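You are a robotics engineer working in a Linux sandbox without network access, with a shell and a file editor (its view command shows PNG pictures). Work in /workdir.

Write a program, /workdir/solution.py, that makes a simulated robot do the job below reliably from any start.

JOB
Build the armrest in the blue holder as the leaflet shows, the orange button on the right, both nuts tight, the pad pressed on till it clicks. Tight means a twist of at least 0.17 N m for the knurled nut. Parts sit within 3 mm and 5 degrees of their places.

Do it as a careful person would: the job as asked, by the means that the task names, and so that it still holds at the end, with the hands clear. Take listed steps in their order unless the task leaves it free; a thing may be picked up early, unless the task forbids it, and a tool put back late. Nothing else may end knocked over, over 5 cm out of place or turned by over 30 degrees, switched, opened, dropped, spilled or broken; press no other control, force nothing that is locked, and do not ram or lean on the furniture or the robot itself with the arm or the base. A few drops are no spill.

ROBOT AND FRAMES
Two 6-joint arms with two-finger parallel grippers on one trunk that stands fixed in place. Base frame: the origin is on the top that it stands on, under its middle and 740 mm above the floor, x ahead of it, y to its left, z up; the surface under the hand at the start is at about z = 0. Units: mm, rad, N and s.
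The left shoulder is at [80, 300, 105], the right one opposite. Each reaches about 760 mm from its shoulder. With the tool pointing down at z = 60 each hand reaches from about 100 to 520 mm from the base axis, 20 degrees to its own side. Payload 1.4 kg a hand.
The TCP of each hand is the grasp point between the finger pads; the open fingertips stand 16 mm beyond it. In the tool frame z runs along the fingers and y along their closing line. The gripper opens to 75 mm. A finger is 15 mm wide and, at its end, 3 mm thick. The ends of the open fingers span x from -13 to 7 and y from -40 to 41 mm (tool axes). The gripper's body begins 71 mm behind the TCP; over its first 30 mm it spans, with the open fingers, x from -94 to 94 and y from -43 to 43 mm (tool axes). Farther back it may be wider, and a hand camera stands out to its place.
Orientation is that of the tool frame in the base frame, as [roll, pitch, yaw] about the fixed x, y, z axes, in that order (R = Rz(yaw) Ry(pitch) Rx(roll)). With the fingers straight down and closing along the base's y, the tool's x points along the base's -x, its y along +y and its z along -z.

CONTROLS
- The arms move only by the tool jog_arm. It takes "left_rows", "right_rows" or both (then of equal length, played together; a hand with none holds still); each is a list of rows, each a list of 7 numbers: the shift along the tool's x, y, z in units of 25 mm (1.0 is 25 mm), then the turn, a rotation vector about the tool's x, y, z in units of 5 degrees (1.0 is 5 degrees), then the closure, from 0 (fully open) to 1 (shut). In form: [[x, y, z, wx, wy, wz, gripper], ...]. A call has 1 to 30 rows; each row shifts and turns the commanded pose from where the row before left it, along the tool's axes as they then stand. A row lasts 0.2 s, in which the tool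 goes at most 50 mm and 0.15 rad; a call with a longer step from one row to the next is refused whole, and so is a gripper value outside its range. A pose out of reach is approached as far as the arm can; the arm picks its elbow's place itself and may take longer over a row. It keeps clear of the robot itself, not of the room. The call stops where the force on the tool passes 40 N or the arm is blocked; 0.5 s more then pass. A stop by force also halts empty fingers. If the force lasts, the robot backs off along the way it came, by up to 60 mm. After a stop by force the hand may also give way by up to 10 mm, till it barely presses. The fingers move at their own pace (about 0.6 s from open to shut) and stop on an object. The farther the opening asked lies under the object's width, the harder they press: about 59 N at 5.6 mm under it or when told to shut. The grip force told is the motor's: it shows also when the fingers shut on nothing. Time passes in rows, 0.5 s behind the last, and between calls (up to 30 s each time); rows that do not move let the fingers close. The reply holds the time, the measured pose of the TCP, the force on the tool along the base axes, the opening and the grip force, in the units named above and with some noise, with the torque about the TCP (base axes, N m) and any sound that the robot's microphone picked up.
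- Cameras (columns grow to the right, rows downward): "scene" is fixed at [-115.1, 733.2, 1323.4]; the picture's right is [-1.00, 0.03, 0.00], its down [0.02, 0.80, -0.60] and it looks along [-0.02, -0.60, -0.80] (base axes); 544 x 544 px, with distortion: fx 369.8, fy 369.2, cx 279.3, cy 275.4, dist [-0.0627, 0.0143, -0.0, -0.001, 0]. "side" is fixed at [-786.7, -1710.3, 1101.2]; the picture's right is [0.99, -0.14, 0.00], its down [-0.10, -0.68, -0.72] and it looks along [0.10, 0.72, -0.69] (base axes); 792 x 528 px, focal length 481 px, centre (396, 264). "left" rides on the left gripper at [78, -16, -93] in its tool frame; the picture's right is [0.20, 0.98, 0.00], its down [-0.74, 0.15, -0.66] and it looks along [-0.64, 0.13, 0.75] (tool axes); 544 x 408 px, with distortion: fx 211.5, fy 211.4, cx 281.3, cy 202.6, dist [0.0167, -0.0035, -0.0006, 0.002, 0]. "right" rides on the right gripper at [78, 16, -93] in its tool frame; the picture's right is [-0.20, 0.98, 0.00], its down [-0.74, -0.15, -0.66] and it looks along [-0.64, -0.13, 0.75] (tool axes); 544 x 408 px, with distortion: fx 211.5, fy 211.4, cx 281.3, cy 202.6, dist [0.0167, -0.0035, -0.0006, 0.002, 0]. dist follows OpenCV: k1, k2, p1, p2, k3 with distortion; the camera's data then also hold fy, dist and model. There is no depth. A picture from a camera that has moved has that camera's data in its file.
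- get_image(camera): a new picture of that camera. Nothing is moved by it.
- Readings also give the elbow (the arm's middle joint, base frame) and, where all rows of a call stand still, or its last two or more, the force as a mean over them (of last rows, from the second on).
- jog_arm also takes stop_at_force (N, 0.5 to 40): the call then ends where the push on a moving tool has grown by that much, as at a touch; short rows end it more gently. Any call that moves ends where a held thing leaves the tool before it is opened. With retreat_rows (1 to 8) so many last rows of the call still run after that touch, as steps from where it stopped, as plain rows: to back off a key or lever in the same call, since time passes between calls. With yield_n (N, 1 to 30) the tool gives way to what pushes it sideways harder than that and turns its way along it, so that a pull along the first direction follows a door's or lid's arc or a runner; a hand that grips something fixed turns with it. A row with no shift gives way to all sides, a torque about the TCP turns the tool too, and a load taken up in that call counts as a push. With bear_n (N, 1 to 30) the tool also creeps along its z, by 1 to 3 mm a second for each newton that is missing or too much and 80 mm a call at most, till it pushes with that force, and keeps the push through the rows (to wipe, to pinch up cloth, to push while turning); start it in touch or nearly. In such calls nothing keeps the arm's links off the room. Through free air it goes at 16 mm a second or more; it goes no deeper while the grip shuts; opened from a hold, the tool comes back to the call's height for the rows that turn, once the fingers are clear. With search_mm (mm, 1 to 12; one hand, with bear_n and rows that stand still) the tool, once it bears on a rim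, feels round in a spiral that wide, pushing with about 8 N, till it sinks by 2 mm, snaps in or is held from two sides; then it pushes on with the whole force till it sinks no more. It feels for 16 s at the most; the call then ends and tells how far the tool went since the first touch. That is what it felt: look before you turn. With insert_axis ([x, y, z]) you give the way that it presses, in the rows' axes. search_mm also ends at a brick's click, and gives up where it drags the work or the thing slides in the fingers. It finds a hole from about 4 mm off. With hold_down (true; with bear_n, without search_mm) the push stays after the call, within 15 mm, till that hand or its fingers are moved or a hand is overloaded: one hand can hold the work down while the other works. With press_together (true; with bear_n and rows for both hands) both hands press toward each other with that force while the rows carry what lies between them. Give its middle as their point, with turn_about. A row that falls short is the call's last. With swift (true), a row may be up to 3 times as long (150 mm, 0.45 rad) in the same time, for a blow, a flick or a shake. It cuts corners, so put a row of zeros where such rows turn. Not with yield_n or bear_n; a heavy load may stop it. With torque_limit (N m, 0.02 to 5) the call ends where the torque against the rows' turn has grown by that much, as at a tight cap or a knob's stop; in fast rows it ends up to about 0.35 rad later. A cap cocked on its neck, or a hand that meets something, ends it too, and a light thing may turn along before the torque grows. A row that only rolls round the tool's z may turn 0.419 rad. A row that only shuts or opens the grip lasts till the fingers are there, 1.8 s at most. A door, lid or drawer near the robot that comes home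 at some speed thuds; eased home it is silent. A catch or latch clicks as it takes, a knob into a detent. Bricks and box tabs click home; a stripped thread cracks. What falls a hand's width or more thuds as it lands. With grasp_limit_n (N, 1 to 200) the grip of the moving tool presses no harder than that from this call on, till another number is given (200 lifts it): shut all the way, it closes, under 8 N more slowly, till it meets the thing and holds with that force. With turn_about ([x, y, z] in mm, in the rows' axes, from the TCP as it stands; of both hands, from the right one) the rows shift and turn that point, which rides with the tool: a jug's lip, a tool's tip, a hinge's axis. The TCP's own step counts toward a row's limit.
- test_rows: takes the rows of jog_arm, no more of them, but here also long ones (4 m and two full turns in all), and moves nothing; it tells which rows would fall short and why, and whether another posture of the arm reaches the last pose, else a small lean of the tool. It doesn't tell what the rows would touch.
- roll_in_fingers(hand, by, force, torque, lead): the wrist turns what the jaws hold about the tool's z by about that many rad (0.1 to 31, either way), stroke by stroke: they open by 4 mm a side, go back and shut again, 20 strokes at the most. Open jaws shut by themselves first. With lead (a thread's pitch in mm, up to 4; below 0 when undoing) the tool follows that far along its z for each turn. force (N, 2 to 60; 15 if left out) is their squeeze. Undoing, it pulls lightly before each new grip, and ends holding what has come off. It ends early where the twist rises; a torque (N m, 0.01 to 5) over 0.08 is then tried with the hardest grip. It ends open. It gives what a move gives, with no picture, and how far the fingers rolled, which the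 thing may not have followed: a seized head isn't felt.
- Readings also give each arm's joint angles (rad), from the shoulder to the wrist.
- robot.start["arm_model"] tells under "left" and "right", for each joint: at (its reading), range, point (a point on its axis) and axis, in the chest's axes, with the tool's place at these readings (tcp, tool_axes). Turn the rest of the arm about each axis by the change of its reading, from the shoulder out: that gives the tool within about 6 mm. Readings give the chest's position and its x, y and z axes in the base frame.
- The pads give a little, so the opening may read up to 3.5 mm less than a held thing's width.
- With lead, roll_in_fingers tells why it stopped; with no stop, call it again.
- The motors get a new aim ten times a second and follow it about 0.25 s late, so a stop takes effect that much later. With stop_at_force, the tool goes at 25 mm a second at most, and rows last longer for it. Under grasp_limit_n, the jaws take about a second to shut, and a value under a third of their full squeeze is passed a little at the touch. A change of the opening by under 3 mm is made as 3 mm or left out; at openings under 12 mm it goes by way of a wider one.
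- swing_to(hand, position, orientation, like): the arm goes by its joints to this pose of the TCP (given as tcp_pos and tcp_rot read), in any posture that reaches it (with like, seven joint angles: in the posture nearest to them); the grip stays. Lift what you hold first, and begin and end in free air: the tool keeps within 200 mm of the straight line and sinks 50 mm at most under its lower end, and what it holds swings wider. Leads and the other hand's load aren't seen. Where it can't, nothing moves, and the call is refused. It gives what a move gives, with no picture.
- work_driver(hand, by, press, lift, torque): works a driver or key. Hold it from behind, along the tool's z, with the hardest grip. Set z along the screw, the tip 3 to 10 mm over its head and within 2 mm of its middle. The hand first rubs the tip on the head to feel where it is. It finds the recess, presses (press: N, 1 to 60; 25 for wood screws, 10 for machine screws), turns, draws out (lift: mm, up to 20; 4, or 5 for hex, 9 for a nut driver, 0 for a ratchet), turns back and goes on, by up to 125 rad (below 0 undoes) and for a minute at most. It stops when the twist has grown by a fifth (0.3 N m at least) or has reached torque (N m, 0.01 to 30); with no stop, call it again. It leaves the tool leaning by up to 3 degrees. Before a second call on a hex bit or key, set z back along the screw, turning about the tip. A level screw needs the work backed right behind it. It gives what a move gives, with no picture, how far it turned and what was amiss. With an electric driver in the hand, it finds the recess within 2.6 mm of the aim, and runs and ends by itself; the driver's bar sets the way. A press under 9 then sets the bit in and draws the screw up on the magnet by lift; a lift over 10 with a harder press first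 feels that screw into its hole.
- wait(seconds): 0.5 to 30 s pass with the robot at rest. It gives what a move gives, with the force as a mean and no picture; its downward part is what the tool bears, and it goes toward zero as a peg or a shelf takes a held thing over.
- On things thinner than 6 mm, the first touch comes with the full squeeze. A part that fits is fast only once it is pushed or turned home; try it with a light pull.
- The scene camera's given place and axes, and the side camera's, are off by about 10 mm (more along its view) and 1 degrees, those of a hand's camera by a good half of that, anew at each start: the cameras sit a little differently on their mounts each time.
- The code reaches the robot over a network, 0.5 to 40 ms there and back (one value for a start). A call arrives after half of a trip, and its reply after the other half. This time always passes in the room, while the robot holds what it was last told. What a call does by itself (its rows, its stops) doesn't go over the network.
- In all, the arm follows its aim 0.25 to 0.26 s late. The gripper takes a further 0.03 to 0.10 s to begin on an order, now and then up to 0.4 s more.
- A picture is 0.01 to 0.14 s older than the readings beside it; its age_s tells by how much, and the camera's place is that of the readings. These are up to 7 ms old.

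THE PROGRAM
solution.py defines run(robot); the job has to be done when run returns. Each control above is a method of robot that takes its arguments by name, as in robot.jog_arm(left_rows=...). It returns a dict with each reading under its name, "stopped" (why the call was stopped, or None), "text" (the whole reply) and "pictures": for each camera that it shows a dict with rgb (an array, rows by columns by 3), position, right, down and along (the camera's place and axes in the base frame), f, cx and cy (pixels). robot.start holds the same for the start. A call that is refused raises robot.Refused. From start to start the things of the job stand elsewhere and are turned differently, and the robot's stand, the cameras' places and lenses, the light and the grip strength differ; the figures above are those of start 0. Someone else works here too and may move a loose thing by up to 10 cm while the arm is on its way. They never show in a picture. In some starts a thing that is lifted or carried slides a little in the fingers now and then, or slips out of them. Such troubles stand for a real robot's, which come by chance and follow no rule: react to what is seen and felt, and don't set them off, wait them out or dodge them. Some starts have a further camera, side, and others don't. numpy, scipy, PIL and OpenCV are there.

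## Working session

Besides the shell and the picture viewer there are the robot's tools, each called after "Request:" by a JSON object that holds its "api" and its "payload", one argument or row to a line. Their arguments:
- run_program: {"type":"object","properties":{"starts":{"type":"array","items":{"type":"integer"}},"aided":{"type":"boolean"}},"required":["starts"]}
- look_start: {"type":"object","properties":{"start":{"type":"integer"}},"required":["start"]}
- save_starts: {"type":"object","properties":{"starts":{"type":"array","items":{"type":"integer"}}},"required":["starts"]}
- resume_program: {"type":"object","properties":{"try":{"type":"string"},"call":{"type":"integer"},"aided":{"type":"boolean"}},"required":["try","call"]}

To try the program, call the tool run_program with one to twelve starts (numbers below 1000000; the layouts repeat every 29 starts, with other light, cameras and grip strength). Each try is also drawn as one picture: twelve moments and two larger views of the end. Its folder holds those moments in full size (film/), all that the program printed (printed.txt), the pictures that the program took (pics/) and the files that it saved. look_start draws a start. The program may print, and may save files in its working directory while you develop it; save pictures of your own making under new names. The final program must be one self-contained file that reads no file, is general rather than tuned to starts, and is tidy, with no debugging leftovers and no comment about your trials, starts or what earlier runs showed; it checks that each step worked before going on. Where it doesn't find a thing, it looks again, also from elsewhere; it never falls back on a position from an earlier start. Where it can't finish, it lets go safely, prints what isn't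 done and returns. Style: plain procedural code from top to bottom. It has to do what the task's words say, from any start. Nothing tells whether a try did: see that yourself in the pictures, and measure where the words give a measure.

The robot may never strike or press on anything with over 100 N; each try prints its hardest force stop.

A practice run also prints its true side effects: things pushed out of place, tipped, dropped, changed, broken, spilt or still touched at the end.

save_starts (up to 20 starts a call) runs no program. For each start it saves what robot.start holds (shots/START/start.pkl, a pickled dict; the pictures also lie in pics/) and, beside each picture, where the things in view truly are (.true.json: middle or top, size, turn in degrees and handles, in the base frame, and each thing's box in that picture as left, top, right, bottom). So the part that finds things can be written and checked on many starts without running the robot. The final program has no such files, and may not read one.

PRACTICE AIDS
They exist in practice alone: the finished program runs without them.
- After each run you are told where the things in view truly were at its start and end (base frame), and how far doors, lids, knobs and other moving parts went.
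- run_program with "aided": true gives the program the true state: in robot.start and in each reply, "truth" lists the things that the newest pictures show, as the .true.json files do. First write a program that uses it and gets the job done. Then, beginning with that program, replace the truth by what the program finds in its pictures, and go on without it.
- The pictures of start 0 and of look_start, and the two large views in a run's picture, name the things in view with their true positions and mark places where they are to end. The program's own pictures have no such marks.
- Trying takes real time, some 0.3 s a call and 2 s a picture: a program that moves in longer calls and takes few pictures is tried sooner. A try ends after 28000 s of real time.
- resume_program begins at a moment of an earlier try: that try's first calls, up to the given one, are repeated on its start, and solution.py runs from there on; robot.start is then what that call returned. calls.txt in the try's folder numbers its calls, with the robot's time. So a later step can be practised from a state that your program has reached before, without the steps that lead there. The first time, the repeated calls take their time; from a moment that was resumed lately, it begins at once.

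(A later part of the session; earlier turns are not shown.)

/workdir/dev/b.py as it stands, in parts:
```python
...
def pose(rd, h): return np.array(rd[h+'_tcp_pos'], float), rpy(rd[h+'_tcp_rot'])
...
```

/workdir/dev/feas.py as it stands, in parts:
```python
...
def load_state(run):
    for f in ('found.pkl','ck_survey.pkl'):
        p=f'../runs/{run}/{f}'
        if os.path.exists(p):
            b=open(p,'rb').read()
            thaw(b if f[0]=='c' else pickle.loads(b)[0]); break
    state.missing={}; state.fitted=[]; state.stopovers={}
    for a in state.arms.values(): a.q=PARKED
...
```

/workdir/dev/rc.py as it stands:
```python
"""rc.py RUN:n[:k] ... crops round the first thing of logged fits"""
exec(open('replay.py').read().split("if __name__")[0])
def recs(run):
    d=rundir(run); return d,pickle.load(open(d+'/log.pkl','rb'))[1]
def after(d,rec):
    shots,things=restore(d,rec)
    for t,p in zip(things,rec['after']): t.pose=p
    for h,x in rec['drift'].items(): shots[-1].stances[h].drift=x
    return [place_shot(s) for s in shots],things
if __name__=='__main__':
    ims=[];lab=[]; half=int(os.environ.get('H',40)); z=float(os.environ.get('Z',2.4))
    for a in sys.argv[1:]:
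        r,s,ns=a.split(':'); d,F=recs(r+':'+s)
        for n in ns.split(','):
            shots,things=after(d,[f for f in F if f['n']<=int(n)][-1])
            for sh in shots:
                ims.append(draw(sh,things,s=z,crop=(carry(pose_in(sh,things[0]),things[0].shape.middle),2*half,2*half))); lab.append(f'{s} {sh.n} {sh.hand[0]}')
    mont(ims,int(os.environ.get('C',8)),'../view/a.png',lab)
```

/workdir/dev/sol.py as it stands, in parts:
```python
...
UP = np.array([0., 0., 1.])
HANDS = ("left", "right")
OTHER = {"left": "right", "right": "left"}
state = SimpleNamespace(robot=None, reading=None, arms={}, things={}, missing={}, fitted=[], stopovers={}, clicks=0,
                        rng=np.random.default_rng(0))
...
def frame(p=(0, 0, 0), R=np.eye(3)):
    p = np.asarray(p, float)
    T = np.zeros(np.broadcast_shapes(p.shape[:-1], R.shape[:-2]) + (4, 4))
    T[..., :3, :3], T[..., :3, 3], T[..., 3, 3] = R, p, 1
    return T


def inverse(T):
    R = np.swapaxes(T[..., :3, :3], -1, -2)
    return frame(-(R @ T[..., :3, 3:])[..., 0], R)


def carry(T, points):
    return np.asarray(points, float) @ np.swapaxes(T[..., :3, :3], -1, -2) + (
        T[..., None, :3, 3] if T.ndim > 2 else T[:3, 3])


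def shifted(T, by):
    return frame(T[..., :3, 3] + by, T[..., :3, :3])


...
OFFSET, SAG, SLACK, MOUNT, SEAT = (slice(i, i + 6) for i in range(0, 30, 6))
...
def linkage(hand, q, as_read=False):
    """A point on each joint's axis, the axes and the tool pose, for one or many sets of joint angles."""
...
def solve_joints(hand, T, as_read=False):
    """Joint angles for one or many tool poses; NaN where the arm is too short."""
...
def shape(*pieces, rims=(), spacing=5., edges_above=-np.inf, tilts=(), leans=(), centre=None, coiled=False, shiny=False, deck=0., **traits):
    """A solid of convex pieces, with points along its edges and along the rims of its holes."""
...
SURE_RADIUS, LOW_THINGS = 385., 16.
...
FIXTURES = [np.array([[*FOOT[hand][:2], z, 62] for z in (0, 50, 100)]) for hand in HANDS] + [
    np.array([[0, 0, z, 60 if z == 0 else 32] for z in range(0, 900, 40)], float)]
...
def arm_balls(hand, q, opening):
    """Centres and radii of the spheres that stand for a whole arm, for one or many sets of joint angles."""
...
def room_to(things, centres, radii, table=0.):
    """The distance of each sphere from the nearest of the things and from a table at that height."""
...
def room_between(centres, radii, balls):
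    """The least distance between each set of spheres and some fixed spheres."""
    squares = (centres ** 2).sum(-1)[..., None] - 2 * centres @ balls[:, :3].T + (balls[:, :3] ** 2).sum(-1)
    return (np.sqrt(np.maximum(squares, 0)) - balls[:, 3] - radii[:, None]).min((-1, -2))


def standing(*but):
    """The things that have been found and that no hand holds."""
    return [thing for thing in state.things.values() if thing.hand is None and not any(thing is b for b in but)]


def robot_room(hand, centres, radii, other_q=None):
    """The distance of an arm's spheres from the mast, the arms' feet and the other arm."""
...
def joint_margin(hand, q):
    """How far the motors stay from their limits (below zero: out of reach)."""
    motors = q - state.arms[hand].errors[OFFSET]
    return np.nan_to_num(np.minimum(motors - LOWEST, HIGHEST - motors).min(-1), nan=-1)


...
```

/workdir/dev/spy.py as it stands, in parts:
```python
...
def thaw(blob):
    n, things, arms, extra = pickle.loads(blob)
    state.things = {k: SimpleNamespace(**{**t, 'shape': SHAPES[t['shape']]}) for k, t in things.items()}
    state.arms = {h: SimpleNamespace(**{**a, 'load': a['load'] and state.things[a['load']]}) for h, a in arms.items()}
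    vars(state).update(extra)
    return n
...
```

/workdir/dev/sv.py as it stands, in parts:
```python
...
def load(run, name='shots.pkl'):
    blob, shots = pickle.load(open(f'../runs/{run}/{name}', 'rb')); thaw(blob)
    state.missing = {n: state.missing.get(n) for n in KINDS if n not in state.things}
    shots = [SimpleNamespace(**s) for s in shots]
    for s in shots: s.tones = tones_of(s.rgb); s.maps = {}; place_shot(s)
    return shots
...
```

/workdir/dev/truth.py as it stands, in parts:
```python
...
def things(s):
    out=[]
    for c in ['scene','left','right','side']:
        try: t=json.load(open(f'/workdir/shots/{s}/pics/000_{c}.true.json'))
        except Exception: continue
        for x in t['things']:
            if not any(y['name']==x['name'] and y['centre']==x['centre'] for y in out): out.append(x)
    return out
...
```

View /workdir/runs/032_start140/film.png

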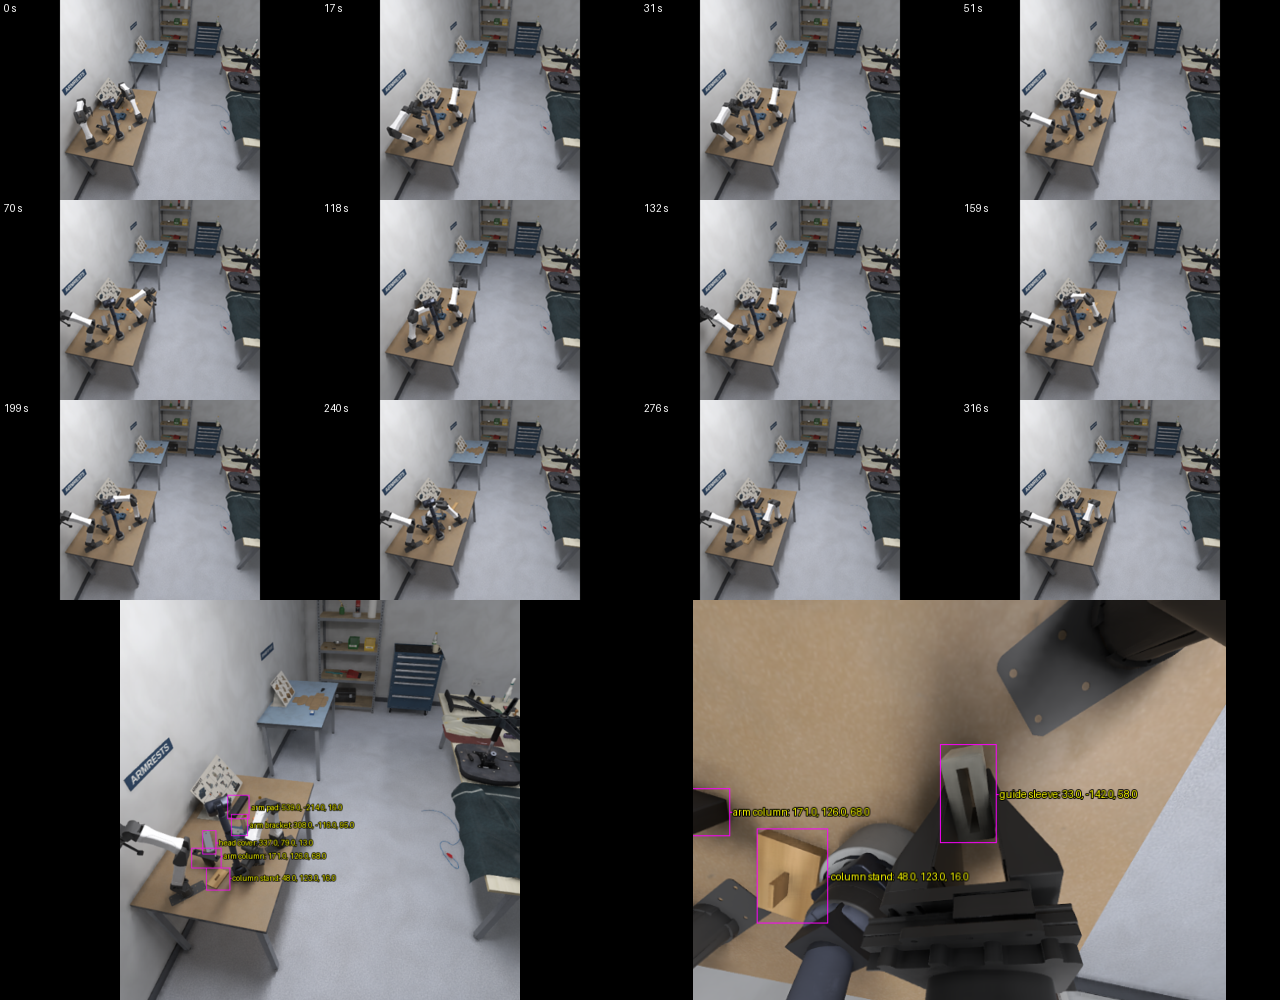

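```bash
cd /workdir/dev; export OPENBLAS_NUM_THREADS=1; cat calls.py; cat replay.py; cat sv.py; cat diag.py; head -30 ../runs/032_start140/log.txt | cut -c1-200; grep -n "^move" ../runs/032_start140/log.txt; python calls.py 32:140 1 10
```

```text
"""calls.py RUN first last: command lag and unusual text of the calls"""
exec(open('replay.py').read().split("if __name__")[0])
d=rundir(sys.argv[1]); L,F=pickle.load(open(d+'/log.pkl','rb'))
thaw(F[0]['state'])
for x in L:
    if not int(sys.argv[2])<=x['n']<=int(sys.argv[3]) or x['name']=='get_image': continue
    r=x['r']
    odd=[l for l in r['text'].split('\n') if not l.startswith(('t:','left_','right_','chest','left joints','right joints'))]
    hs=[h for h in HANDS if x['kw'].get(h+'_rows') or x['kw'].get('hand')==h] or HANDS
    for h in hs:
        T=frame(r[h+'_tcp_pos'],Rotation.from_euler('xyz',r[h+'_tcp_rot']).as_matrix())
        print(x['n'],r['t'],h[0],len(x['kw'].get(h+'_rows',[])),'m',solve_joints(h,T,True),'p',r[h+'_tcp_pos'],'F',r[h+'_ft_force'],r[h+'_ft_torque'],r[h+'_width'],r[h+'_gripper_force'],*odd)
"""replay.py RUN n1 n2 ...: overlays of the logged fits whose last picture has these call numbers"""
import sys, glob, os
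src=open('sol.py').read(); exec(src); exec(open('lib.py').read()); exec(open('spy.py').read())
from mont import mont
def rundir(r): return glob.glob(f'../runs/{int(r.split(":")[0]):03d}_*' + r.partition(':')[2])[0]
_P={}
def picture(d, n, hand):
    if d not in _P:
        calls=[x['n'] for x in pickle.load(open(d+'/log.pkl','rb'))[0] if x['name']=='get_image']
        files=sorted([f for f in glob.glob(d+'/pics/*.png') if int(os.path.basename(f).split('_')[0])>0], key=lambda f:int(os.path.basename(f).split('_')[0]))
        _P[d]=dict(zip(calls[::-1],files[::-1]))
    assert hand in _P[d][n]
    return cv2.imread(_P[d][n])[:,:,::-1].copy()
def restore(d, rec):
    thaw(rec['state'])
    shots=[SimpleNamespace(**s) for s in pickle.loads(rec['shots'])]
    for s in shots:
        s.rgb=picture(d,s.n,s.hand)[:FREE_ROWS+10]; s.tones=tones_of(s.rgb); s.maps={}
        for z in s.stances.values(): z.burden=getattr(z,'burden',np.r_[0,0,0,getattr(z,'mass',0)])
        place_shot(s)
    return shots,[state.things.get(n) for n in rec['things']]
if __name__=='__main__':
    d=rundir(sys.argv[1]); LOG,F=pickle.load(open(d+'/log.pkl','rb'))
    print([(f['n'],f['things'][0] if f['things'] else '') for f in F] if len(sys.argv)<3 else '')
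    ims=[];lab=[]
    for n in sys.argv[2:]:
        rec=[f for f in F if f['n']==int(n.rstrip('br'))][-1]
        shots,things=restore(d,rec)
        if n[-1]=='r': _fit(shots,things,rec['spreads'],**rec['kw'])
        elif n[-1]!='b':
            for t,p in zip(things,rec['after']): t.pose=p
            for h,x in rec['drift'].items(): shots[-1].stances[h].drift=x
        for s in shots:
            place_shot(s); ims.append(draw(s,things,s=1.75)); lab.append(f'{n} {s.hand}')
    if ims: mont(ims,2,'../view/a.png',lab)
import sys, glob, os
exec(open('sol.py').read()); exec(open('lib.py').read()); exec(open('spy.py').read())
from mont import mont
def load(run, name='shots.pkl'):
    blob, shots = pickle.load(open(f'../runs/{run}/{name}', 'rb')); thaw(blob)
    state.missing = {n: state.missing.get(n) for n in KINDS if n not in state.things}
    shots = [SimpleNamespace(**s) for s in shots]
    for s in shots: s.tones = tones_of(s.rgb); s.maps = {}; place_shot(s)
    return shots
if __name__ == '__main__':
    shots = load(sys.argv[1])
    mont([s.rgb[:300, :, ::-1][::-1, ::-1] for s in shots[int(sys.argv[2])::2]][:12], 3, '../view/a.png', list(range(int(sys.argv[2]), 26, 2)))
def aligned(run):
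    if os.path.exists(f'../runs/{run}/aligned.pkl'): return load(run, 'aligned.pkl')
    shots = load(run); ties = common_features(shots)
    fit(shots, [], [], reaches=(30, 30, 20, 20, 14, 10, 7, 5, 3, 2, 2), ties=ties)
    pickle.dump((freeze(), [{k: v for k, v in vars(s).items() if k not in ('tones', 'maps')} for s in shots]), open(f'../runs/{run}/aligned.pkl', 'wb'))
    return shots
from feas import *
def why(thing,pose,rise):
    path=((0,0),(21,0),(42,0),(0,rise/2),(0,rise)); out=[]; G=grips(thing.shape)
    for hand,width in np.unique(G[['hand','width']]):
        tools=(spun(thing.shape,pose)[:,None]@G['hold'][(G['hand']==hand)&(G['width']==width)]).reshape(-1,4,4)
        q=solve_joints(hand,along_path(tools,path)); m=joint_margin(hand,q).min(0); ok=m>-.0
        if not ok.any(): out.append(f'{hand[0]}w{width:.0f}:m{m.max():.2f}'); continue
        c,r=arm_balls(hand,q[:,ok],opening_for(width))
        parts={t.name:ease(room_to([t],c,r,-np.inf),r).min(0) for t in standing(thing)}; parts['table']=ease(room_to([],c,r),r).min(0); parts['robot']=robot_room(hand,c,r,PARKED).min(0)/20
        P=np.array(list(parts.values())); sc=np.minimum(P.min(0)/.45,m[ok]/.06); i=sc.argmax(); t=tools[ok][i]
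        out.append(f'{hand[0]}w{width:.0f}:n{(sc>1).sum()} m{m[ok][i]:.2f} {list(parts)[P[:,i].argmin()]}{P[:,i].min():.2f} l{np.arccos(-t[2,2])/DEG:.0f}')
    return ' | '.join(out)
for a in sys.argv[1:]:
    run,n=a.split(':'); load_state(run); name=[k for k in STEPS if k.startswith(n)][0]
    for k in STEPS:
        if k==name: break
        state.things[k].pose=seat_of(k); state.fitted.append(k)
    t=state.things[name]; st=STEPS[name]
    print(a,carry(t.pose,t.shape.middle).round(),f'y{heading(t.pose)/DEG:.0f} t{np.arccos(t.pose[2,2])/DEG:.0f}', 'in board', carry(inverse(state.things['board'].pose)@t.pose,t.shape.middle).round(1),'\n  take',why(t,t.pose,40),'\n  set ',why(t,*approach_of(name)))
   SOUND 6 the left forearm leant on something, up to 39 N
   SOUND 8 the left forearm leant on something, up to 21 N
lea 0.56; pad 0.92; col 0.80; cov 0.78; boa 0.79; sta 0.73; bra 0.81; hol 0.77; but 0.69 t79; sle 0.80; fir 0.87; sec 0.85; spr 0.66; MISSING []
   SHORT 58 out of reach, approached as far as the arm can: row 11 (row 11: the arm can't take that pose from this posture; short by 16.0 mm and 0.07 rad)
== checkpoint survey call 75 t 150.4 cpu 76
  inspect bracket right 3 [222.12 -32.93  82.69] 0 False 0.81
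move bracket right 5.0 6.0 None [ 0.57  0.   -0.82]
  pick bracket [  0.88 439.25] [-0.32 -0.09 -0.22 -0.07  0.12  0.02] 85
  pick bracket [  0.89 450.34] [ 0.39  1.16 -0.18  0.05 -0.02 -0.06] 87
  width 5.8 [ 0.44 -0.43 -0.99  0.   -0.    0.  ]
  in hand 0.89 [ 0.44  0.07  0.91 -0.03  0.06  0.18] 91
== checkpoint bracket_held call 91 t 190.7 cpu 82
  in hand 0.8 [ 0.06  0.21  0.05 -0.13  0.03  0.05] 94
  guide bracket [ -8.9   1.9 -46.8   0.1   1.5  -1. ] [[0.81, 0.6], [0.68, 0.6]] 98
  guide bracket [ -4.3   0.6 -40.5  -0.    0.4  -0.1] [[0.82, 0.55], [0.71, 0.62]] 101
  guide bracket [ -3.9   0.5 -39.9  -0.    0.4  -0.1] [[0.82, 0.54], [0.69, 0.62]] 104
  guide bracket [ -1.9  -0.  -37.9  -0.2  -0.1   0. ] [[0.82, 0.59], [0.7, 0.6]] 107
  guide bracket [ -1.9   0.1 -37.8  -0.2  -0.1   0.1] [[0.82, 0.6], [0.69, 0.62]] 110
  guide bracket [  0.2   1.  -24.8  -0.   -0.   -0.3] [[0.8, 0.61], [0.74, 0.58]] 113
  guide bracket [ -0.6  -0.2 -13.8  -0.1   0.3  -0.3] [[0.81, 0.74], [0.76, 0.59]] 116
  guide bracket [-0.4 -0.2  0.1 -0.2  0.3  0. ] [[0.82, 0.61], [0.8, 0.63]] 119
  seated bracket [0.29 0.23 0.41] [  0.68 747.67]
== checkpoint bracket call 124 t 226.9 cpu 87
  inspect sleeve right 3 [  27.91 -138.61   20.06] 0 False 0.87
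move sleeve right 8.3 24.0 [221.62  28.49   0.  ] [ 0.34  0.   -0.94]
  pick sleeve [  0.96 346.68] [-0.31 -1.2  -0.12  0.03 -0.02 -0.09] 133
  pick sleeve [  0.92 384.44] [-0.46 -1.58 -0.16  0.02 -0.03 -0.2 ] 135
  width 23.2 [-1.33  0.28  0.01  0.    0.01 -0.01]
  in hand 0.89 [-0.99 -0.04 -0.49  0.33 -0.01  0.13] 139
Trying again: no free way for the right arm.
7:move bracket right 5.0 6.0 None [ 0.57  0.   -0.82]
25:move sleeve right 8.3 24.0 [221.62  28.49   0.  ] [ 0.34  0.   -0.94]
1 1.2 l 3 m [0.2  0.05 1.21 1.5  1.55 0.2 ] p [348.4, 229.9, 263.7] F [-2.0, 1.5, -3.7] [-0.05, -0.13, 0.02] 75.0 0.2
2 2.3 r 3 m [0.02 0.06 1.26 1.44 1.56 0.02] p [366.3, -292.1, 248.9] F [1.7, -0.5, 5.9] [0.02, 0.02, 0.01] 75.0 0.1
3 5.0 r 11 m [-0.89 -0.42  1.3   1.16  1.58 -0.02] p [219.8, -500.3, 398.6] F [2.6, -0.5, 5.4] [0.08, 0.08, 0.12] 75.0 0.0
4 9.9 l 12 m [-0.06 -0.06  1.49  1.44  1.44  0.67] p [331.5, 267.4, 228.4] F [4.7, -1.0, 3.4] [0.11, -0.07, -0.01] 75.0 0.0
6 12.1 l 8 m [-0.32 -0.11  1.52  1.49  1.38  1.03] p [326.2, 316.1, 237.8] F [-4.5, -18.5, -4.2] [0.13, 0.17, -0.15] 75.0 0.0 the left forearm leant on something, up to 39 N hardest press of base, trunk or arm so far: 32 N
8 14.1 l 7 m [ 0.01 -0.15  1.63  1.39  1.79  1.87] p [357.7, 291.7, 216.7] F [4.4, 1.4, 4.0] [-0.05, 0.09, -0.07] 75.0 0.0 the left forearm leant on something, up to 21 N hardest press of base, trunk or arm so far: 32 N
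10 17.5 l 14 m [ 0.88 -0.35  1.66  1.33  1.5   1.48] p [184.1, 63.4, 266.0] F [3.7, -1.0, 3.9] [0.09, 0.01, 0.06] 75.0 0.0 hardest press of base, trunk or arm so far: 32 N
```

```bash
cd /workdir/dev; export OPENBLAS_NUM_THREADS=1; ls ../runs/032_start140/film ../runs/032_start140/pics | head -30; cat > tt.py <<'E'
from feas import *
load_state('032_start140')
w=state.things['wall']; print(w.pose.round(2), state.things['leaflet'].pose.round(2), state.things['holder'].pose.round(2))
L=pickle.load(open('../runs/032_start140/log.pkl','rb'))[0]
for x in L:
    if x['name']=='get_image': continue
    r=x['r']; h='left'
    if 'left_rows' not in x['kw']: continue
    T=frame(r[h+'_tcp_pos'],Rotation.from_euler('xyz',r[h+'_tcp_rot']).as_matrix()); q=solve_joints(h,T,True)+state.arms[h].errors[OFFSET]
    c,rr=arm_balls(h,q,75); d=-carry(inverse(w.pose),c)[:,0]-rr; i=d.argmin()
    print(x['n'],round(d.min()),i,len(d),c[i].round(),'leant' in r['text'],r['left_ft_force'])
E
python tt.py
```

```text
../runs/032_start140/film:
00_0s.png
01_17s.png
02_31s.png
03_51s.png
04_70s.png
05_118s.png
06_132s.png
07_159s.png
08_199s.png
09_240s.png
10_276s.png
11_316s.png

../runs/032_start140/pics:
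000_left.json
000_left.png
000_right.json
000_right.png
000_scene.json
000_scene.png
000_side.json
000_side.png
006_left.json
006_left.png
009_left.json
009_left.png
011_left.json
011_left.png
014_left.json
[[  0.74  -0.68   0.   773.06]
 [  0.68   0.74   0.   -89.25]
 [  0.     0.     1.     3.13]
 [  0.     0.     0.     1.  ]] [[   0.72   -0.7    -0.01  691.95]
 [   0.7     0.72   -0.   -163.35]
 [   0.01   -0.01    1.      2.7 ]
 [   0.      0.      0.      1.  ]] [[   0.74   -0.68    0.    259.21]
 [   0.68    0.74    0.   -164.37]
 [  -0.     -0.      1.      0.08]
 [   0.      0.      0.      1.  ]]
1 27 53 92 [398. 254. 373.] False [-2.0, 1.5, -3.7]
4 -13 77 92 [377. 305. 426.] False [4.7, -1.0, 3.4]
6 -47 77 92 [351. 385. 425.] True [-4.5, -18.5, -4.2]
8 -8 46 92 [378. 338. 296.] True [4.4, 1.4, 4.0]
10 213 91 92 [  8. 356. 355.] False [3.7, -1.0, 3.9]
12 208 91 92 [-13. 388. 337.] False [2.7, 1.9, -4.5]
14 221 91 92 [ 50. 299. 371.] False [-1.5, 4.2, -5.0]
16 189 91 92 [ 29. 369. 355.] False [2.7, -1.4, 4.6]
18 59 2 92 [349. 284. 247.] False [0.2, -0.9, 2.3]
20 127 73 92 [273. 236. 293.] False [-1.5, 2.3, -3.0]
22 95 73 92 [347. 203. 351.] False [-4.2, 0.7, -6.1]
24 -4 2 92 [333. 395. 237.] False [3.1, -1.0, 3.6]
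26 -45 2 92 [291. 501. 232.] False [-1.4, -6.7, -3.0]
28 -34 21 92 [209. 561. 303.] False [-1.2, -4.5, -5.0]
30 -22 25 92 [263. 498. 414.] False [-1.0, 1.8, -1.5]
58 96 0 92 [233. 355. 575.] False [0.4, 0.9, -2.4]
60 231 86 92 [ 78. 253. 137.] False [-5.1, 11.1, -4.6]
62 229 86 92 [ 72. 263. 147.] False [5.5, -8.5, 1.6]
64 232 86 92 [ 74. 257. 143.] False [-4.2, 8.6, -3.2]
66 16 0 92 [249. 457. 416.] False [-0.7, -0.7, 3.9]
67 -8 25 92 [249. 492. 391.] False [0.5, -0.2, 1.7]
96 113 77 92 [437.  54. 228.] False [0.5, 0.8, 1.8]
125 -9 25 92 [251. 492. 391.] False [0.8, -2.4, -5.8]
```

```bash
cd /workdir/dev; export OPENBLAS_NUM_THREADS=1; cat > tt.py <<'E'
exec(open('rc.py').read().split("if __name__=='__main__':\n    ims")[0])
d,F=recs('32:140'); thaw(F[-1]['state']); h='right'; arm=state.arms[h]
print(arm.q, state.arms['left'].q, state.missing, joint_margin(h,arm.q))
def parts(h,q):
    arm=state.arms[h]; c,r=arm_balls(h,q,arm.opening); other=state.arms[OTHER[h]]
    o={t.name:room_to([t],c,r,-1e3).min() for t in standing()}; o['low']=room_to([],c,r,LOW_THINGS).min()
    o['mast']=room_between(c,r,FIXTURES[2]); o['own']=room_between(c[:-13],r[:-13]+10,FIXTURES[HANDS.index(h)]); o['robot']=robot_room(h,c,r)
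    if arm.load:
        out=carry(linkage(h,q)[2]@arm.load.pose,arm.load.shape.outline); o['load']=room_to(standing(),out,0.).min(); o['loadfix']=room_between(out,np.full(len(out),5.),np.vstack(FIXTURES))
    return {k:round(float(v)) for k,v in o.items() if v<40}
print(parts(h,arm.q))
for z in (20,40,80,120,160): q=solve_joints(h,shifted(arm.pose,UP*z)); print(z,q,joint_margin(h,q),parts(h,q))
for dq in (-.1,-.2,-.4,-.8,-1.2): q=arm.q+(dq,0,0,0,0,0); print(dq,parts(h,q))
E
python tt.py
```

```text
[ 2.12  0.02  2.15  1.27  1.74 -0.53] [-0.9  -0.39  1.29  1.2   1.58 -0.02] {} 0.23887843368824013
{'low': 29, 'mast': 32, 'robot': 32, 'load': 35}
20 [ 2.11 -0.    2.09  1.35  1.74 -0.53] 0.22859842488487003 {'mast': 31, 'robot': 31}
40 [ 2.11 -0.02  2.03  1.43  1.74 -0.54] 0.14701606827718838 {'mast': 32, 'robot': 32}
80 [ 2.11 -0.04  1.89  1.59  1.74 -0.54] -0.012907148127471846 {'mast': 32, 'robot': 32}
120 [ 2.11 -0.04  1.73  1.75  1.74 -0.54] -0.17101122050670337 {'mast': 32, 'robot': 32}
160 [ 2.1  -0.01  1.54  1.91  1.74 -0.55] -0.3317550610115332 {'mast': 32, 'robot': 32}
-0.1 {'low': 29, 'mast': 4, 'robot': 4, 'load': 35}
-0.2 {'low': 30, 'mast': -25, 'robot': -25, 'load': 36}
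-0.4 {'low': 31, 'mast': -45, 'robot': -45, 'load': 37}
-0.8 {'holder': 36, 'low': 32, 'load': 38}
-1.2 {'bracket': -13, 'holder': 27, 'low': 33, 'load': 22}
```

```bash
cd /workdir; for s in 121 123; do echo == $s; grep -v "^  guide\|^  stroke" runs/032_start$s/log.txt | cut -c1-170 | head -150 | awk '/checkpoint first nut call/{c=1} {if(c) n++; if (n<32) print}' | grep -v "^  pick\|^  width\|^  in hand"; done
```

```text
== 121
lea 0.64; hol 0.76; pad 0.94; col 0.77; cov 0.87; boa 0.81; sta 0.77; bra 0.80; but 0.74; sle 0.79; fir 0.88; sec 0.87; spr 0.68; MISSING []
== checkpoint survey call 74 t 146.6 cpu 76
  inspect bracket left 3 [518.04 180.33  82.88] 0 False 0.72
move bracket left 3.6 6.0 None [-0.82  0.   -0.57]
== checkpoint bracket_held call 93 t 193.5 cpu 82
Trying again: the bracket does not go onto the holder.
Trying again: the bracket does not go onto the holder.
Trying again: the bracket does not go onto the holder.
  on table [-1.18 -0.59  1.24 -0.    0.   -0.  ]
  inspect bracket left 3 [419.84 336.08  82.29] 0 False 0.73
move bracket left 3.4 6.0 None [-0.82  0.   -0.57]
== checkpoint bracket_held call 251 t 322.2 cpu 99
  seated bracket [-0.74 -0.45  0.41] [  0.81 706.02]
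== checkpoint bracket call 280 t 342.9 cpu 101
  inspect sleeve left 3 [179.67 364.41  20.45] 0 False 0.87
move sleeve left 8.7 54.0 [365.43 364.93   0.  ] [ 0.34  0.   -0.94]
  on table [-0.82 -1.27 -0.2  -0.    0.01 -0.01]
  inspect sleeve left 3 [365.41 366.81  20.36] 0 False 0.89
move sleeve left 4.0 54.0 None [-0.71  0.   -0.71]
== checkpoint sleeve_held call 319 t 413.1 cpu 114
  seated sleeve [-0.28 -0.1  -0.4 ] [  0.76 586.83]
== checkpoint sleeve call 348 t 436.9 cpu 115
  inspect column left 3 [236.95 473.39  79.66] 0 False 0.74
  holes [0.83 0.04]
move column left 9.0 40.0 [494.61  59.73   0.  ] [-0.57  0.   -0.82]
  on table [0.11 1.16 1.31 0.   0.   0.  ]
  inspect column left 3 [494.93  57.98  66.71] 0 False 0.67
  holes [0.64 0.04]
move column right 4.5 40.0 None [-0.77  0.   -0.64]
== checkpoint column_held call 389 t 525.2 cpu 132
  seated column [ 0.22 -0.39  0.3 ] [   0.83 1359.16]
== checkpoint column call 418 t 546.0 cpu 133
  button     136  | [345 -11  19] y-12 t0 c0.53 s0.82 m0.43 | [348 -11  18] y27 t162 c0.47 s0.26 m0.10 | [347 -13  15] y-29 t78 c0.49 s0.20 m0.08
  inspect button right 3 [344.59 -11.4   19.15] 0 False 0.82
move button right 4.5 28.0 None [-0.64  0.   -0.77]
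== checkpoint button_held call 435 t 581.0 cpu 140
  seated button [ 0.61 -0.62 -0.3 ] [  0.89 218.57]
== checkpoint button call 458 t 600.8 cpu 142
  spring     143  | [149  83   6] y-38 t0 c0.64 s0.73 m0.47 | [149  83   6] y-10 t90 c0.63 s0.50 m0.27
  inspect spring left 3 [149.01  83.15   6.05] 0 False 0.73
move spring right 3.2 10.8 None [-0.64  0.   -0.77]
== checkpoint spring_held call 476 t 638.9 cpu 148
  seated spring [ 0.29  0.27 -0.48] [ 0.53 98.2 ]
  pin [np.float32(-0.019780893), np.float32(0.32647964)]
== checkpoint spring call 497 t 659.4 cpu 150
  inspect cover right 3 [ 325.97 -155.83   13.34] 0 False 0.84
move cover right 3.6 47.0 None [-0.64  0.   -0.77]
== checkpoint cover_held call 513 t 688.5 cpu 154
  seated cover [ 0.89  1.21 -1.33] [  0.82 642.76]
== checkpoint cover call 579 t 728.4 cpu 159
  first nut  163  | [ 160 -113    5] y-117 t0 c0.67 s0.76 m0.51 | [ 160 -113    7] y17 t33L c0.57 s0.45 m0.22 | [ 157 -116   11] y134 t90 c0.46 s0.43 m0.17
  inspect first nut right 3 [ 160.23 -113.32    5.01] 0 False 0.76
move first nut left 7.5 21.8 None [-0.64  0.   -0.77]
== checkpoint first nut_held call 601 t 780.6 cpu 170
  seated first nut [-0.46  0.61 -0.04] [  0.79 236.26]
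== checkpoint first nut_loose call 633 t 802.0 cpu 172
== checkpoint first nut call 725 t 1021.2 cpu 174
  second nut 176  | [ 60 -99   6] y59 t0 c0.63 s0.81 m0.51 | [  61 -100    9] y-107 t90 c0.57 s0.48 m0.23 | [ 62 -99   7] y-94 t32L c0.53 s0.46 m0.21
  inspect second nut right 3 [ 60.22 -98.81   5.72] 0 False 0.81
move second nut left 5.2 21.8 None [-0.64  0.   -0.77]
== checkpoint second nut_held call 741 t 1056.8 cpu 180
   SOUND 761 heard: thud
  seated second nut [ 0.23 -0.64 -0.63] [  0.12 167.53]
  seated second nut [ 0.66 -0.46 -0.1 ] [  0.11 562.26]
  seated second nut [-2.25 -1.28  0.6 ] [  0.1  587.86]
  second nut 199 
  second nut 229 
  second nut 248  | [664  20  11] y-16 t90 c0.55 s0.59 m0.28 | [671  17   6] y-11 t36L c0.39 s0.45 m0.15 | [668  15   6] y-18 t0 c0.48 s0.58 m0.08
  second nut 250  | [667  19  11] y-26 t90 c0.51 s0.70 m0.30 | [668  17   7] y19 t0 c0.40 s0.48 m0.19 | [666  20  11] y147 t36L c0.43 s0.41 m0.15
  inspect second nut left 3 [667.13  19.39  10.69] 90 False 0.7
Trying again: no hand can take the second nut to its seat.
  second nut 253  | [668  18  10] y154 t90 c0.52 s0.74 m0.33 | [668  21   8] y-150 t42L c0.42 s0.37 m0.13 | [669  14   6] y142 t0 c0.45 s0.49 m0.07
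  inspect second nut left 3 [668.18  18.4    9.78] 90 False 0.74
Trying again: no hand can take the second nut to its seat.
  second nut 257  | [666  19  11] y-28 t90 c0.56 s0.78 m0.37 | [668  21  10] y-157 t38L c0.45 s0.43 m0.16 | [668  13   6] y114 t0 c0.47 s0.46 m0.06
  inspect second nut left 3 [666.05  19.43  10.56] 90 False 0.78
Trying again: no hand can take the second nut to its seat.
  second nut 260  | [666  19  11] y153 t90 c0.59 s0.72 m0.37 | [669  19   6] y-165 t39L c0.48 s0.37 m0.15 | [668  14   5] y-156 t0 c0.41 s0.44 m0.05
  inspect second nut left 3 [666.12  18.79  10.74] 90 False 0.72
Trying again: no hand can take the second nut to its seat.
  second nut 263  | [667  18  10] y-27 t90 c0.46 s0.80 m0.31 | [667  20  11] y121 t35L c0.39 s0.45 m0.15 | [669  15   6] y-18 t0 c0.39 s0.51 m0.06
  inspect second nut left 3 [667.29  18.43   9.89] 90 False 0.8
== 123
lea 0.68; pad 0.97; col 0.86 t86; cov 0.90; boa 0.82; sta 0.75; bra 0.83; hol 0.80; but 0.79; sle 0.86; fir 0.90; sec 0.91; spr 0.72; MISSING []
== checkpoint survey call 74 t 146.6 cpu 75
  inspect bracket left 3 [114.74 177.24  82.71] 0 False 0.82
move bracket right 6.4 6.0 None [-0.87  0.   -0.5 ]
== checkpoint bracket_held call 94 t 194.6 cpu 81
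Trying again: the bracket does not go onto the holder.
Trying again: the bracket does not go onto the holder.
  seated bracket [-0.42  0.35  0.31] [   0.88 1108.92]
== checkpoint bracket call 213 t 278.9 cpu 95
  inspect sleeve left 3 [220.34 269.21  20.28] 0 False 0.88
move sleeve left 4.3 24.0 None [ 0.57  0.   -0.82]
== checkpoint sleeve_held call 228 t 309.1 cpu 100
  seated sleeve [-0.19  0.05 -0.07] [  0.91 348.99]
== checkpoint sleeve call 257 t 333.2 cpu 102
  column     106  | [588 325  19] y-72 t86 c0.37 s0.49 m0.15 | [585 325  18] y108 t86 c0.37 s0.49 m0.15 | [561 329  29] y-65 t85L c0.41 s0.21 m0.07
Trying again: the column is not where it was.
  column     110  | [586 326  19] y108 t86 c0.59 s0.81 m0.40 | [586 325  19] y-72 t86 c0.59 s0.77 m0.39 | [572 321  67] y110 t0 c0.38 s0.21 m0.08
  inspect column left 3 [587.01 326.53  18.91] 86 False 0.72
  holes [0.76 0.14]
move column left 18.7 56.0 [404.21 391.5   12.96] [-0.97  0.    0.26]
  on table [-0.09  0.21 -1.85  0.01 -0.    0.01]
  inspect column left 3 [374.94 451.2   18.13] 86 False 0.72
  holes [0.67 0.36]
move column left 10.2 56.0 [538.64 285.19   0.  ] [ 0.82  0.   -0.57]
  on table [-1.54 -0.87  0.14 -0.01  0.01  0.  ]
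  inspect column left 3 [541.32 284.65  68.53] 0 False 0.79
  holes [0.87 0.09]
move column left 5.2 40.0 None [-0.77  0.   -0.64]
== checkpoint column_held call 339 t 491.3 cpu 135
  seated column [ 0.39 -0.   -0.08] [   0.83 1291.52]
== checkpoint column call 365 t 514.4 cpu 136
  button     140  | [221  43  19] y14 t0 c0.51 s0.84 m0.42 | [219  43  32] y85 t160L c0.47 s0.40 m0.16 | [231  41  13] y98 t79 c0.46 s0.27 m0.11
  inspect button left 3 [220.79  42.9   18.9 ] 0 False 0.84
move button right 3.8 28.0 None [-0.71  0.   -0.71]
== checkpoint button_held call 385 t 565.0 cpu 148
  seated button [-0.6  -0.1  -0.31] [  0.91 166.81]
== checkpoint button call 421 t 593.4 cpu 150
  spring     152  | [485 148   6] y-104 t0 c0.43 s0.47 m0.20 | [486 147   6] y125 t90 c0.42 s0.34 m0.12
Trying again: the spring is not where it was.
  spring     157  | [437 124   7] y81 t0 c0.67 s0.61 m0.41 | [437 124   7] y-173 t90 c0.63 s0.49 m0.26
  spring     159  | [437 125   7] y128 t0 c0.60 s0.68 m0.41 | [438 124   7] y-21 t90 c0.60 s0.38 m0.19
  inspect spring left 3 [437.29 125.47   6.65] 0 False 0.68
move spring left 3.3 10.8 None [-0.57  0.   -0.82]
== checkpoint spring_held call 465 t 690.2 cpu 161
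  seated spring [ 0.74 -0.23  0.2 ] [ 0.59 95.19]
  pin [np.float32(0.04922024), np.float32(0.34316966)]
== checkpoint spring call 485 t 708.6 cpu 162
  inspect cover right 3 [ 348.12 -109.9    12.74] 0 False 0.84
move cover right 4.2 47.0 None [-0.71  0.   -0.71]
== checkpoint cover_held call 501 t 735.5 cpu 165
  seated cover [-0.4   0.63 -1.17] [  0.84 841.09]
== checkpoint cover call 537 t 760.5 cpu 168
  first nut  170  | [149 -69   5] y-92 t0 c0.63 s0.84 m0.53 | [151 -70   6] y-115 t32L c0.57 s0.47 m0.22 | [152 -71  12] y-98 t90 c0.57 s0.42 m0.21
  inspect first nut right 3 [148.91 -68.67   5.48] 0 False 0.84
move first nut left 4.9 21.8 None [-0.57  0.   -0.82]
== checkpoint first nut_held call 554 t 798.9 cpu 175
  seated first nut [ 0.21  0.36 -0.13] [  0.83 224.76]
== checkpoint first nut_loose call 575 t 818.1 cpu 176
== checkpoint first nut call 668 t 1049.3 cpu 178
  second nut 180  | [ 114 -181    6] y-152 t0 c0.32 s0.90 m0.28 | [ 110 -179    6] y75 t31L c0.34 s0.60 m0.17 | [ 119 -183   11] y81 t90 c0.32 s0.45 m0.12
  inspect second nut right 3 [ 113.78 -180.96    5.62] 0 False 0.9
move second nut left 5.1 21.8 None [-0.64  0.   -0.77]
   SHORT 680 out of reach, approached as far as the arm can: row 2 (row 2: the arm would meet the robot's body; short by 7.0 mm and 0.0 rad)
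Trying again: the left hand met something.
  second nut 186  | [ 113 -183    5] y-45 t0 c0.67 s0.82 m0.55 | [ 116 -185    7] y-136 t34L c0.67 s0.54 m0.30 | [ 110 -180   12] y-129 t90 c0.55 s0.39 m0.18
  inspect second nut right 3 [ 113.17 -182.77    5.32] 0 False 0.82
move second nut left 8.0 21.8 None [-0.64  0.   -0.77]
   SHORT 694 out of reach, approached as far as the arm can: row 4 (row 4: the arm would meet the robot's body; short by 7.0 mm and 0.0 rad)
Trying again: the left hand met something.
  second nut 198  | [ 113 -182    6] y-179 t0 c0.63 s0.85 m0.54 | [ 112 -182   10] y-111 t90 c0.55 s0.61 m0.29 | [ 110 -181   10] y-103 t36L c0.50 s0.58 m0.25
  inspect second nut right 3 [ 113.39 -182.22    5.7 ] 0 False 0.85
move second nut left 4.9 21.8 None [-0.64  0.   -0.77]
   SHORT 711 out of reach, approached as far as the arm can: row 2 (row 2: the arm would meet the robot's body; short by 5.0 mm and 0.0 rad)
Trying again: the left hand met something.
   SHORT 719 out of reach, approached as far as the arm can: row 7 (row 7: the arm would meet the robot's body; short by 5.0 mm and 0.087 rad)
  second nut 203  | [ 114 -182    5] y-131 t0 c0.39 s0.90 m0.35 | [ 114 -182    6] y-104 t32L c0.38 s0.55 m0.18 | [ 110 -182   11] y100 t90 c0.36 s0.58 m0.18
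  inspect second nut right 2 [ 113.88 -181.57    5.13] 0 False 0.9
move second nut left 7.9 21.8 None [-0.64  0.   -0.77]
   SHORT 725 out of reach, approached as far as the arm can: row 4 (row 4: the arm would meet the robot's body; short by 8.0 mm and 0.0 rad)
Trying again: the left hand met something.
  second nut 210  | [ 114 -183    5] y-15 t0 c0.62 s0.83 m0.52 | [ 115 -184    6] y-130 t33L c0.60 s0.61 m0.31 | [ 114 -183   10] y-127 t90 c0.53 s0.53 m0.24
  inspect second nut right 3 [ 113.59 -182.69    4.62] 0 False 0.83
move second nut left 8.0 21.8 None [-0.64  0.   -0.77]
```

```bash
cd /workdir; sed -n '/checkpoint bracket_held call 93/,/checkpoint bracket call/p' runs/032_start121/log.txt | cut -c1-150 | head -64; echo; sed -n '/checkpoint second nut_held/,/thud/p' runs/032_start121/log.txt | cut -c1-150;  sed -n '/checkpoint bracket_held/,/Trying/p' runs/032_start139/log.txt | cut -c1-150
```

```text
== checkpoint bracket_held call 93 t 193.5 cpu 82
  in hand 0.79 [ 0.41 -0.08  0.04  0.06 -0.83  0.15] 96
  guide bracket [  2.6   2.1 -45.7   0.2  -0.9  -0.3] [[0.7, 0.82], [0.0, 0.78]] 100
  guide bracket [  1.4   1.  -35.9   0.2  -0.9  -0.2] [[0.64, 0.79], [0.0, 0.78]] 103
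  in hand 0.7 [ 1.17  0.38  0.07  0.29 -0.19  0.56] 106
  guide bracket [ -3.4   2.2 -28.5   0.3  -0.   -0.2] [[0.68, 0.75], [0.0, 0.77]] 106
  guide bracket [  2.5   1.4 -30.4  -0.1  -1.    0.2] [[0.67, 0.82], [0.0, 0.8]] 109
  guide bracket [  2.2   1.2 -33.3   0.2  -0.7   0.1] [[0.62, 0.79], [0.0, 0.77]] 112
  guide bracket [  0.7   0.9 -35.1   0.5  -0.4  -0.1] [[0.63, 0.76], [0.0, 0.79]] 115
  guide bracket [ -1.2   1.2 -28.8   0.6   0.1   0.2] [[0.62, 0.78], [0.0, 0.79]] 118
  guide bracket [ -0.3   1.9 -29.2   0.3   0.1   0.2] [[0.64, 0.81], [0.0, 0.79]] 121
  guide bracket [  3.8   0.8 -35.4   0.3  -0.8  -0.2] [[0.64, 0.8], [0.0, 0.78]] 124
  guide bracket [  1.3   0.2 -35.1   0.4  -0.2   0.2] [[0.62, 0.79], [0.0, 0.78]] 127
  guide bracket [  1.2  -0.3 -29.1   0.1  -0.1   0.2] [[0.62, 0.79], [0.0, 0.79]] 130
  guide bracket [  0.3   2.  -29.3   0.4   0.   -0.1] [[0.65, 0.81], [0.0, 0.81]] 133
Trying again: the bracket does not go onto the holder.
  in hand 0.68 [ 0.92  0.38  1.14  0.24 -0.09  0.41] 135
  in hand 0.74 [ 0.38  0.18 -0.04  0.12 -0.25  0.27] 139
  guide bracket [  1.9  -1.  -43.9  -0.3  -0.6  -0.1] [[0.76, 0.8], [0.0, 0.78]] 143
  guide bracket [  0.2  -0.9 -32.1  -0.4  -0.5  -0.1] [[0.72, 0.82], [0.0, 0.76]] 146
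  guide bracket [ -4.8   5.7 -28.4   0.8   0.2   0.1] [[0.8, 0.78], [0.0, 0.75]] 149
  guide bracket [  0.7   5.1 -33.5   0.7  -0.7   0.1] [[0.74, 0.79], [0.0, 0.77]] 152
  guide bracket [  2.6   0.5 -33.2  -0.1  -0.5   0.1] [[0.74, 0.82], [0.0, 0.77]] 155
  guide bracket [ -0.2  -1.3 -33.6   0.3  -0.3  -0.2] [[0.77, 0.79], [0.0, 0.77]] 158
  guide bracket [ -3.5   1.8 -28.7   0.6   0.3   0. ] [[0.78, 0.8], [0.0, 0.75]] 161
  guide bracket [  1.5   1.8 -30.5   0.3  -0.7   0. ] [[0.73, 0.81], [0.0, 0.76]] 164
  guide bracket [  1.5   0.5 -32.2   0.4  -0.6  -0.2] [[0.75, 0.81], [0.0, 0.78]] 167
  guide bracket [ -0.   -0.  -34.1   0.7  -0.1  -0.3] [[0.74, 0.78], [0.0, 0.77]] 170
  guide bracket [ -3.6   1.4 -28.1   1.    0.6  -0. ] [[0.75, 0.78], [0.0, 0.75]] 173
Trying again: the bracket does not go onto the holder.
  in hand 0.79 [ 0.75  0.15  2.21  0.22 -0.22  0.22] 175
  in hand 0.75 [-0.24 -0.05  0.55 -0.08 -0.11 -0.13] 179
  guide bracket [  1.7   0.7 -44.3  -0.4  -0.7   0.1] [[0.74, 0.83], [0.0, 0.79]] 183
  guide bracket [  1.3  -1.9 -32.7  -0.7  -0.6  -0.2] [[0.7, 0.8], [0.0, 0.79]] 186
  guide bracket [ -3.5  -0.3 -35.1   0.4  -0.   -0.2] [[0.73, 0.82], [0.0, 0.8]] 189
  guide bracket [  1.8   1.  -34.3  -0.   -0.8  -0.1] [[0.71, 0.77], [0.0, 0.79]] 192
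  guide bracket [ -0.6  -0.  -33.8  -0.1  -0.4  -0. ] [[0.71, 0.77], [0.0, 0.8]] 195
  guide bracket [ -5.3   2.9 -29.1   0.6   0.2  -0.1] [[0.69, 0.78], [0.0, 0.78]] 198
  guide bracket [ -0.9   2.2 -32.6   0.4  -0.3   0.1] [[0.74, 0.77], [0.0, 0.8]] 201
  guide bracket [  1.7  -0.6 -34.4  -0.1  -0.2  -0. ] [[0.71, 0.82], [0.0, 0.8]] 204
  guide bracket [ -0.1   0.7 -35.    0.    0.1  -0. ] [[0.71, 0.82], [0.0, 0.79]] 207
  guide bracket [ -1.8   0.8 -29.3   0.3   0.2  -0.4] [[0.68, 0.78], [0.0, 0.78]] 210
  guide bracket [ -1.1   1.5 -29.5   0.3   0.4  -0. ] [[0.67, 0.79], [0.0, 0.78]] 213
  guide bracket [  1.3   0.8 -35.1   0.1   0.1   0.2] [[0.73, 0.81], [0.0, 0.79]] 216
  guide bracket [  1.7  -0.6 -34.5  -0.1  -0.   -0. ] [[0.72, 0.8], [0.0, 0.79]] 219
  guide bracket [ -1.4   0.9 -35.4   0.2   0.5  -0. ] [[0.71, 0.8], [0.0, 0.8]] 222
  guide bracket [ -2.2   0.8 -29.4   0.4   0.3  -0.3] [[0.68, 0.77], [0.0, 0.78]] 225
Trying again: the bracket does not go onto the holder.
  in hand 0.76 [1.26 0.25 0.72 0.53 0.28 0.61] 227
  in hand 0.81 [ 4.96 -0.01  2.52  0.09  0.28  0.05] 231
  on table [-1.18 -0.59  1.24 -0.    0.   -0.  ]
  inspect bracket left 3 [419.84 336.08  82.29] 0 False 0.73
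move bracket left 3.4 6.0 None [-0.82  0.   -0.57]
  pick bracket [  0.81 373.92] [ 0.34  0.57  0.48  0.09 -0.04  0.18] 245
  pick bracket [  0.87 394.89] [ 0.44  0.64  0.74  0.14 -0.05 -0.03] 247
  width 5.7 [-0.77 -0.46  0.05 -0.   -0.   -0.01]
  in hand 0.84 [ 0.04 -0.04 -0.08  0.06 -0.21  0.06] 251
== checkpoint bracket_held call 251 t 322.2 cpu 99
  in hand 0.66 [ 4.44 -0.05  1.75  0.12  0.97 -0.  ] 253
  guide bracket [  2.8   2.2 -43.5   1.1  -0.3  -0.6] [[0.7, 0.85], [0.0, 0.83]] 257
  guide bracket [ -0.1   2.5 -37.2   0.6  -0.3   0.5] [[0.67, 0.86], [0.0, 0.83]] 260
  guide bracket [  1.8   1.9 -36.5   0.5  -1.1  -0.4] [[0.64, 0.83], [0.0, 0.84]] 263
  guide bracket [ -0.3   1.  -35.7   0.2  -0.4   0.1] [[0.61, 0.85], [0.0, 0.83]] 266
  guide bracket [ -1.2  -1.2 -24.8  -0.3  -0.5  -0.1] [[0.58, 0.8], [0.0, 0.83]] 269

== checkpoint second nut_held call 741 t 1056.8 cpu 180
  in hand 0.88 [-0.46  0.06  0.67  0.18 -0.64 -0.12] 743
  guide second nut [  5.2   0.7 -20.5  -0.9  -0.9  -2.8] [[0.83, 0.39], [0.78, 0.92]] 747
  guide second nut [ 2.7  0.4 -8.3 -1.  -1.4 -4.4] [[0.81, 0.76], [0.81, 0.8]] 750
  guide second nut [-0.1 -0.3 -9.3 -1.3 -1.2 -5. ] [[0.82, 0.78], [0.79, 0.68]] 753
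  guide second nut [ 0.9 -0.6 -2.3 -0.3 -0.3 -5.7] [[0.81, 0.41], [0.81, 0.65]] 756
  guide second nut [-0.2 -0.4 -2.1  0.9  1.3 -0.8] [[0.78, 0.5], [0.8, 0.62]] 759
   SOUND 761 heard: thud
== checkpoint bracket_held call 154 t 315.7 cpu 96
  in hand 0.85 [ 0.02  0.04 -0.21  0.09 -0.13 -0.02] 157
  guide bracket [  3.7   0.1 -42.8  -0.5  -0.5  -0.5] [[0.78, 0.43], [0.0, 0.8]] 162
  guide bracket [  2.2   1.  -34.4   0.5  -1.1  -0.6] [[0.83, 0.41], [0.0, 0.79]] 165
  guide bracket [  1.5   0.9 -34.5   0.6  -0.8  -0.4] [[0.83, 0.44], [0.0, 0.78]] 168
  guide bracket [  4.    1.3 -24.2   0.5  -1.   -0.3] [[0.84, 0.4], [0.0, 0.8]] 171
  guide bracket [  4.9   3.1 -29.1   0.8  -1.6  -0.2] [[0.82, 0.45], [0.0, 0.78]] 174
  guide bracket [  0.7  -0.3 -35.5  -0.3  -0.   -0.2] [[0.83, 0.43], [0.0, 0.79]] 177
  guide bracket [  0.2   0.2 -28.7   0.4  -0.7  -0.3] [[0.83, 0.44], [0.0, 0.8]] 180
  guide bracket [ -0.4   0.1 -28.4  -0.2  -0.7   0.1] [[0.83, 0.44], [0.0, 0.79]] 183
  in hand 0.83 [ 0.33  0.08 -2.48  0.    1.34  0.03] 186
  guide bracket [ -0.9   0.  -28.    0.1   0.3  -0.3] [[0.85, 0.41], [0.0, 0.8]] 186
  in hand 0.83 [ 0.41 -0.14 -2.64 -0.2   1.83  0.01] 189
  guide bracket [ -0.4  -0.3 -28.6   0.4   0.1  -0.5] [[0.82, 0.45], [0.0, 0.8]] 189
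  guide bracket [  1.1   2.2 -29.    0.7  -0.8  -0.4] [[0.85, 0.43], [0.0, 0.78]] 192
  guide bracket [  3.1   1.2 -34.5   0.1  -0.6  -0.2] [[0.82, 0.42], [0.0, 0.8]] 195
  guide bracket [  1.1   1.  -34.6   0.2  -0.4   0.1] [[0.84, 0.41], [0.0, 0.79]] 198
  guide bracket [  0.2   0.4 -28.1   0.2  -0.2  -0. ] [[0.83, 0.47], [0.0, 0.79]] 201
  in hand 0.85 [ 0.25  0.1  -2.18 -0.05  1.23  0.07] 204
  guide bracket [  0.5   0.1 -28.    0.1  -0.2   0.2] [[0.84, 0.45], [0.0, 0.79]] 204
  in hand 0.81 [ 0.2  -0.04 -1.58 -0.01  0.89  0.  ] 207
  guide bracket [ -0.4   0.5 -27.7  -0.3   0.5  -0.8] [[0.8, 0.46], [0.0, 0.79]] 207
  in hand 0.86 [-0.07 -0.11 -1.82 -0.16  0.93 -0.06] 210
  guide bracket [  0.1   0.1 -28.1  -0.1   0.5  -0.9] [[0.86, 0.46], [0.0, 0.79]] 210
  in hand 0.87 [-0.22 -0.16 -1.92  0.06  0.51 -0.18] 213
  guide bracket [ -1.   -1.1 -28.6  -0.6   0.6  -0.6] [[0.87, 0.44], [0.0, 0.79]] 213
Trying again: the bracket does not go onto the holder.
```

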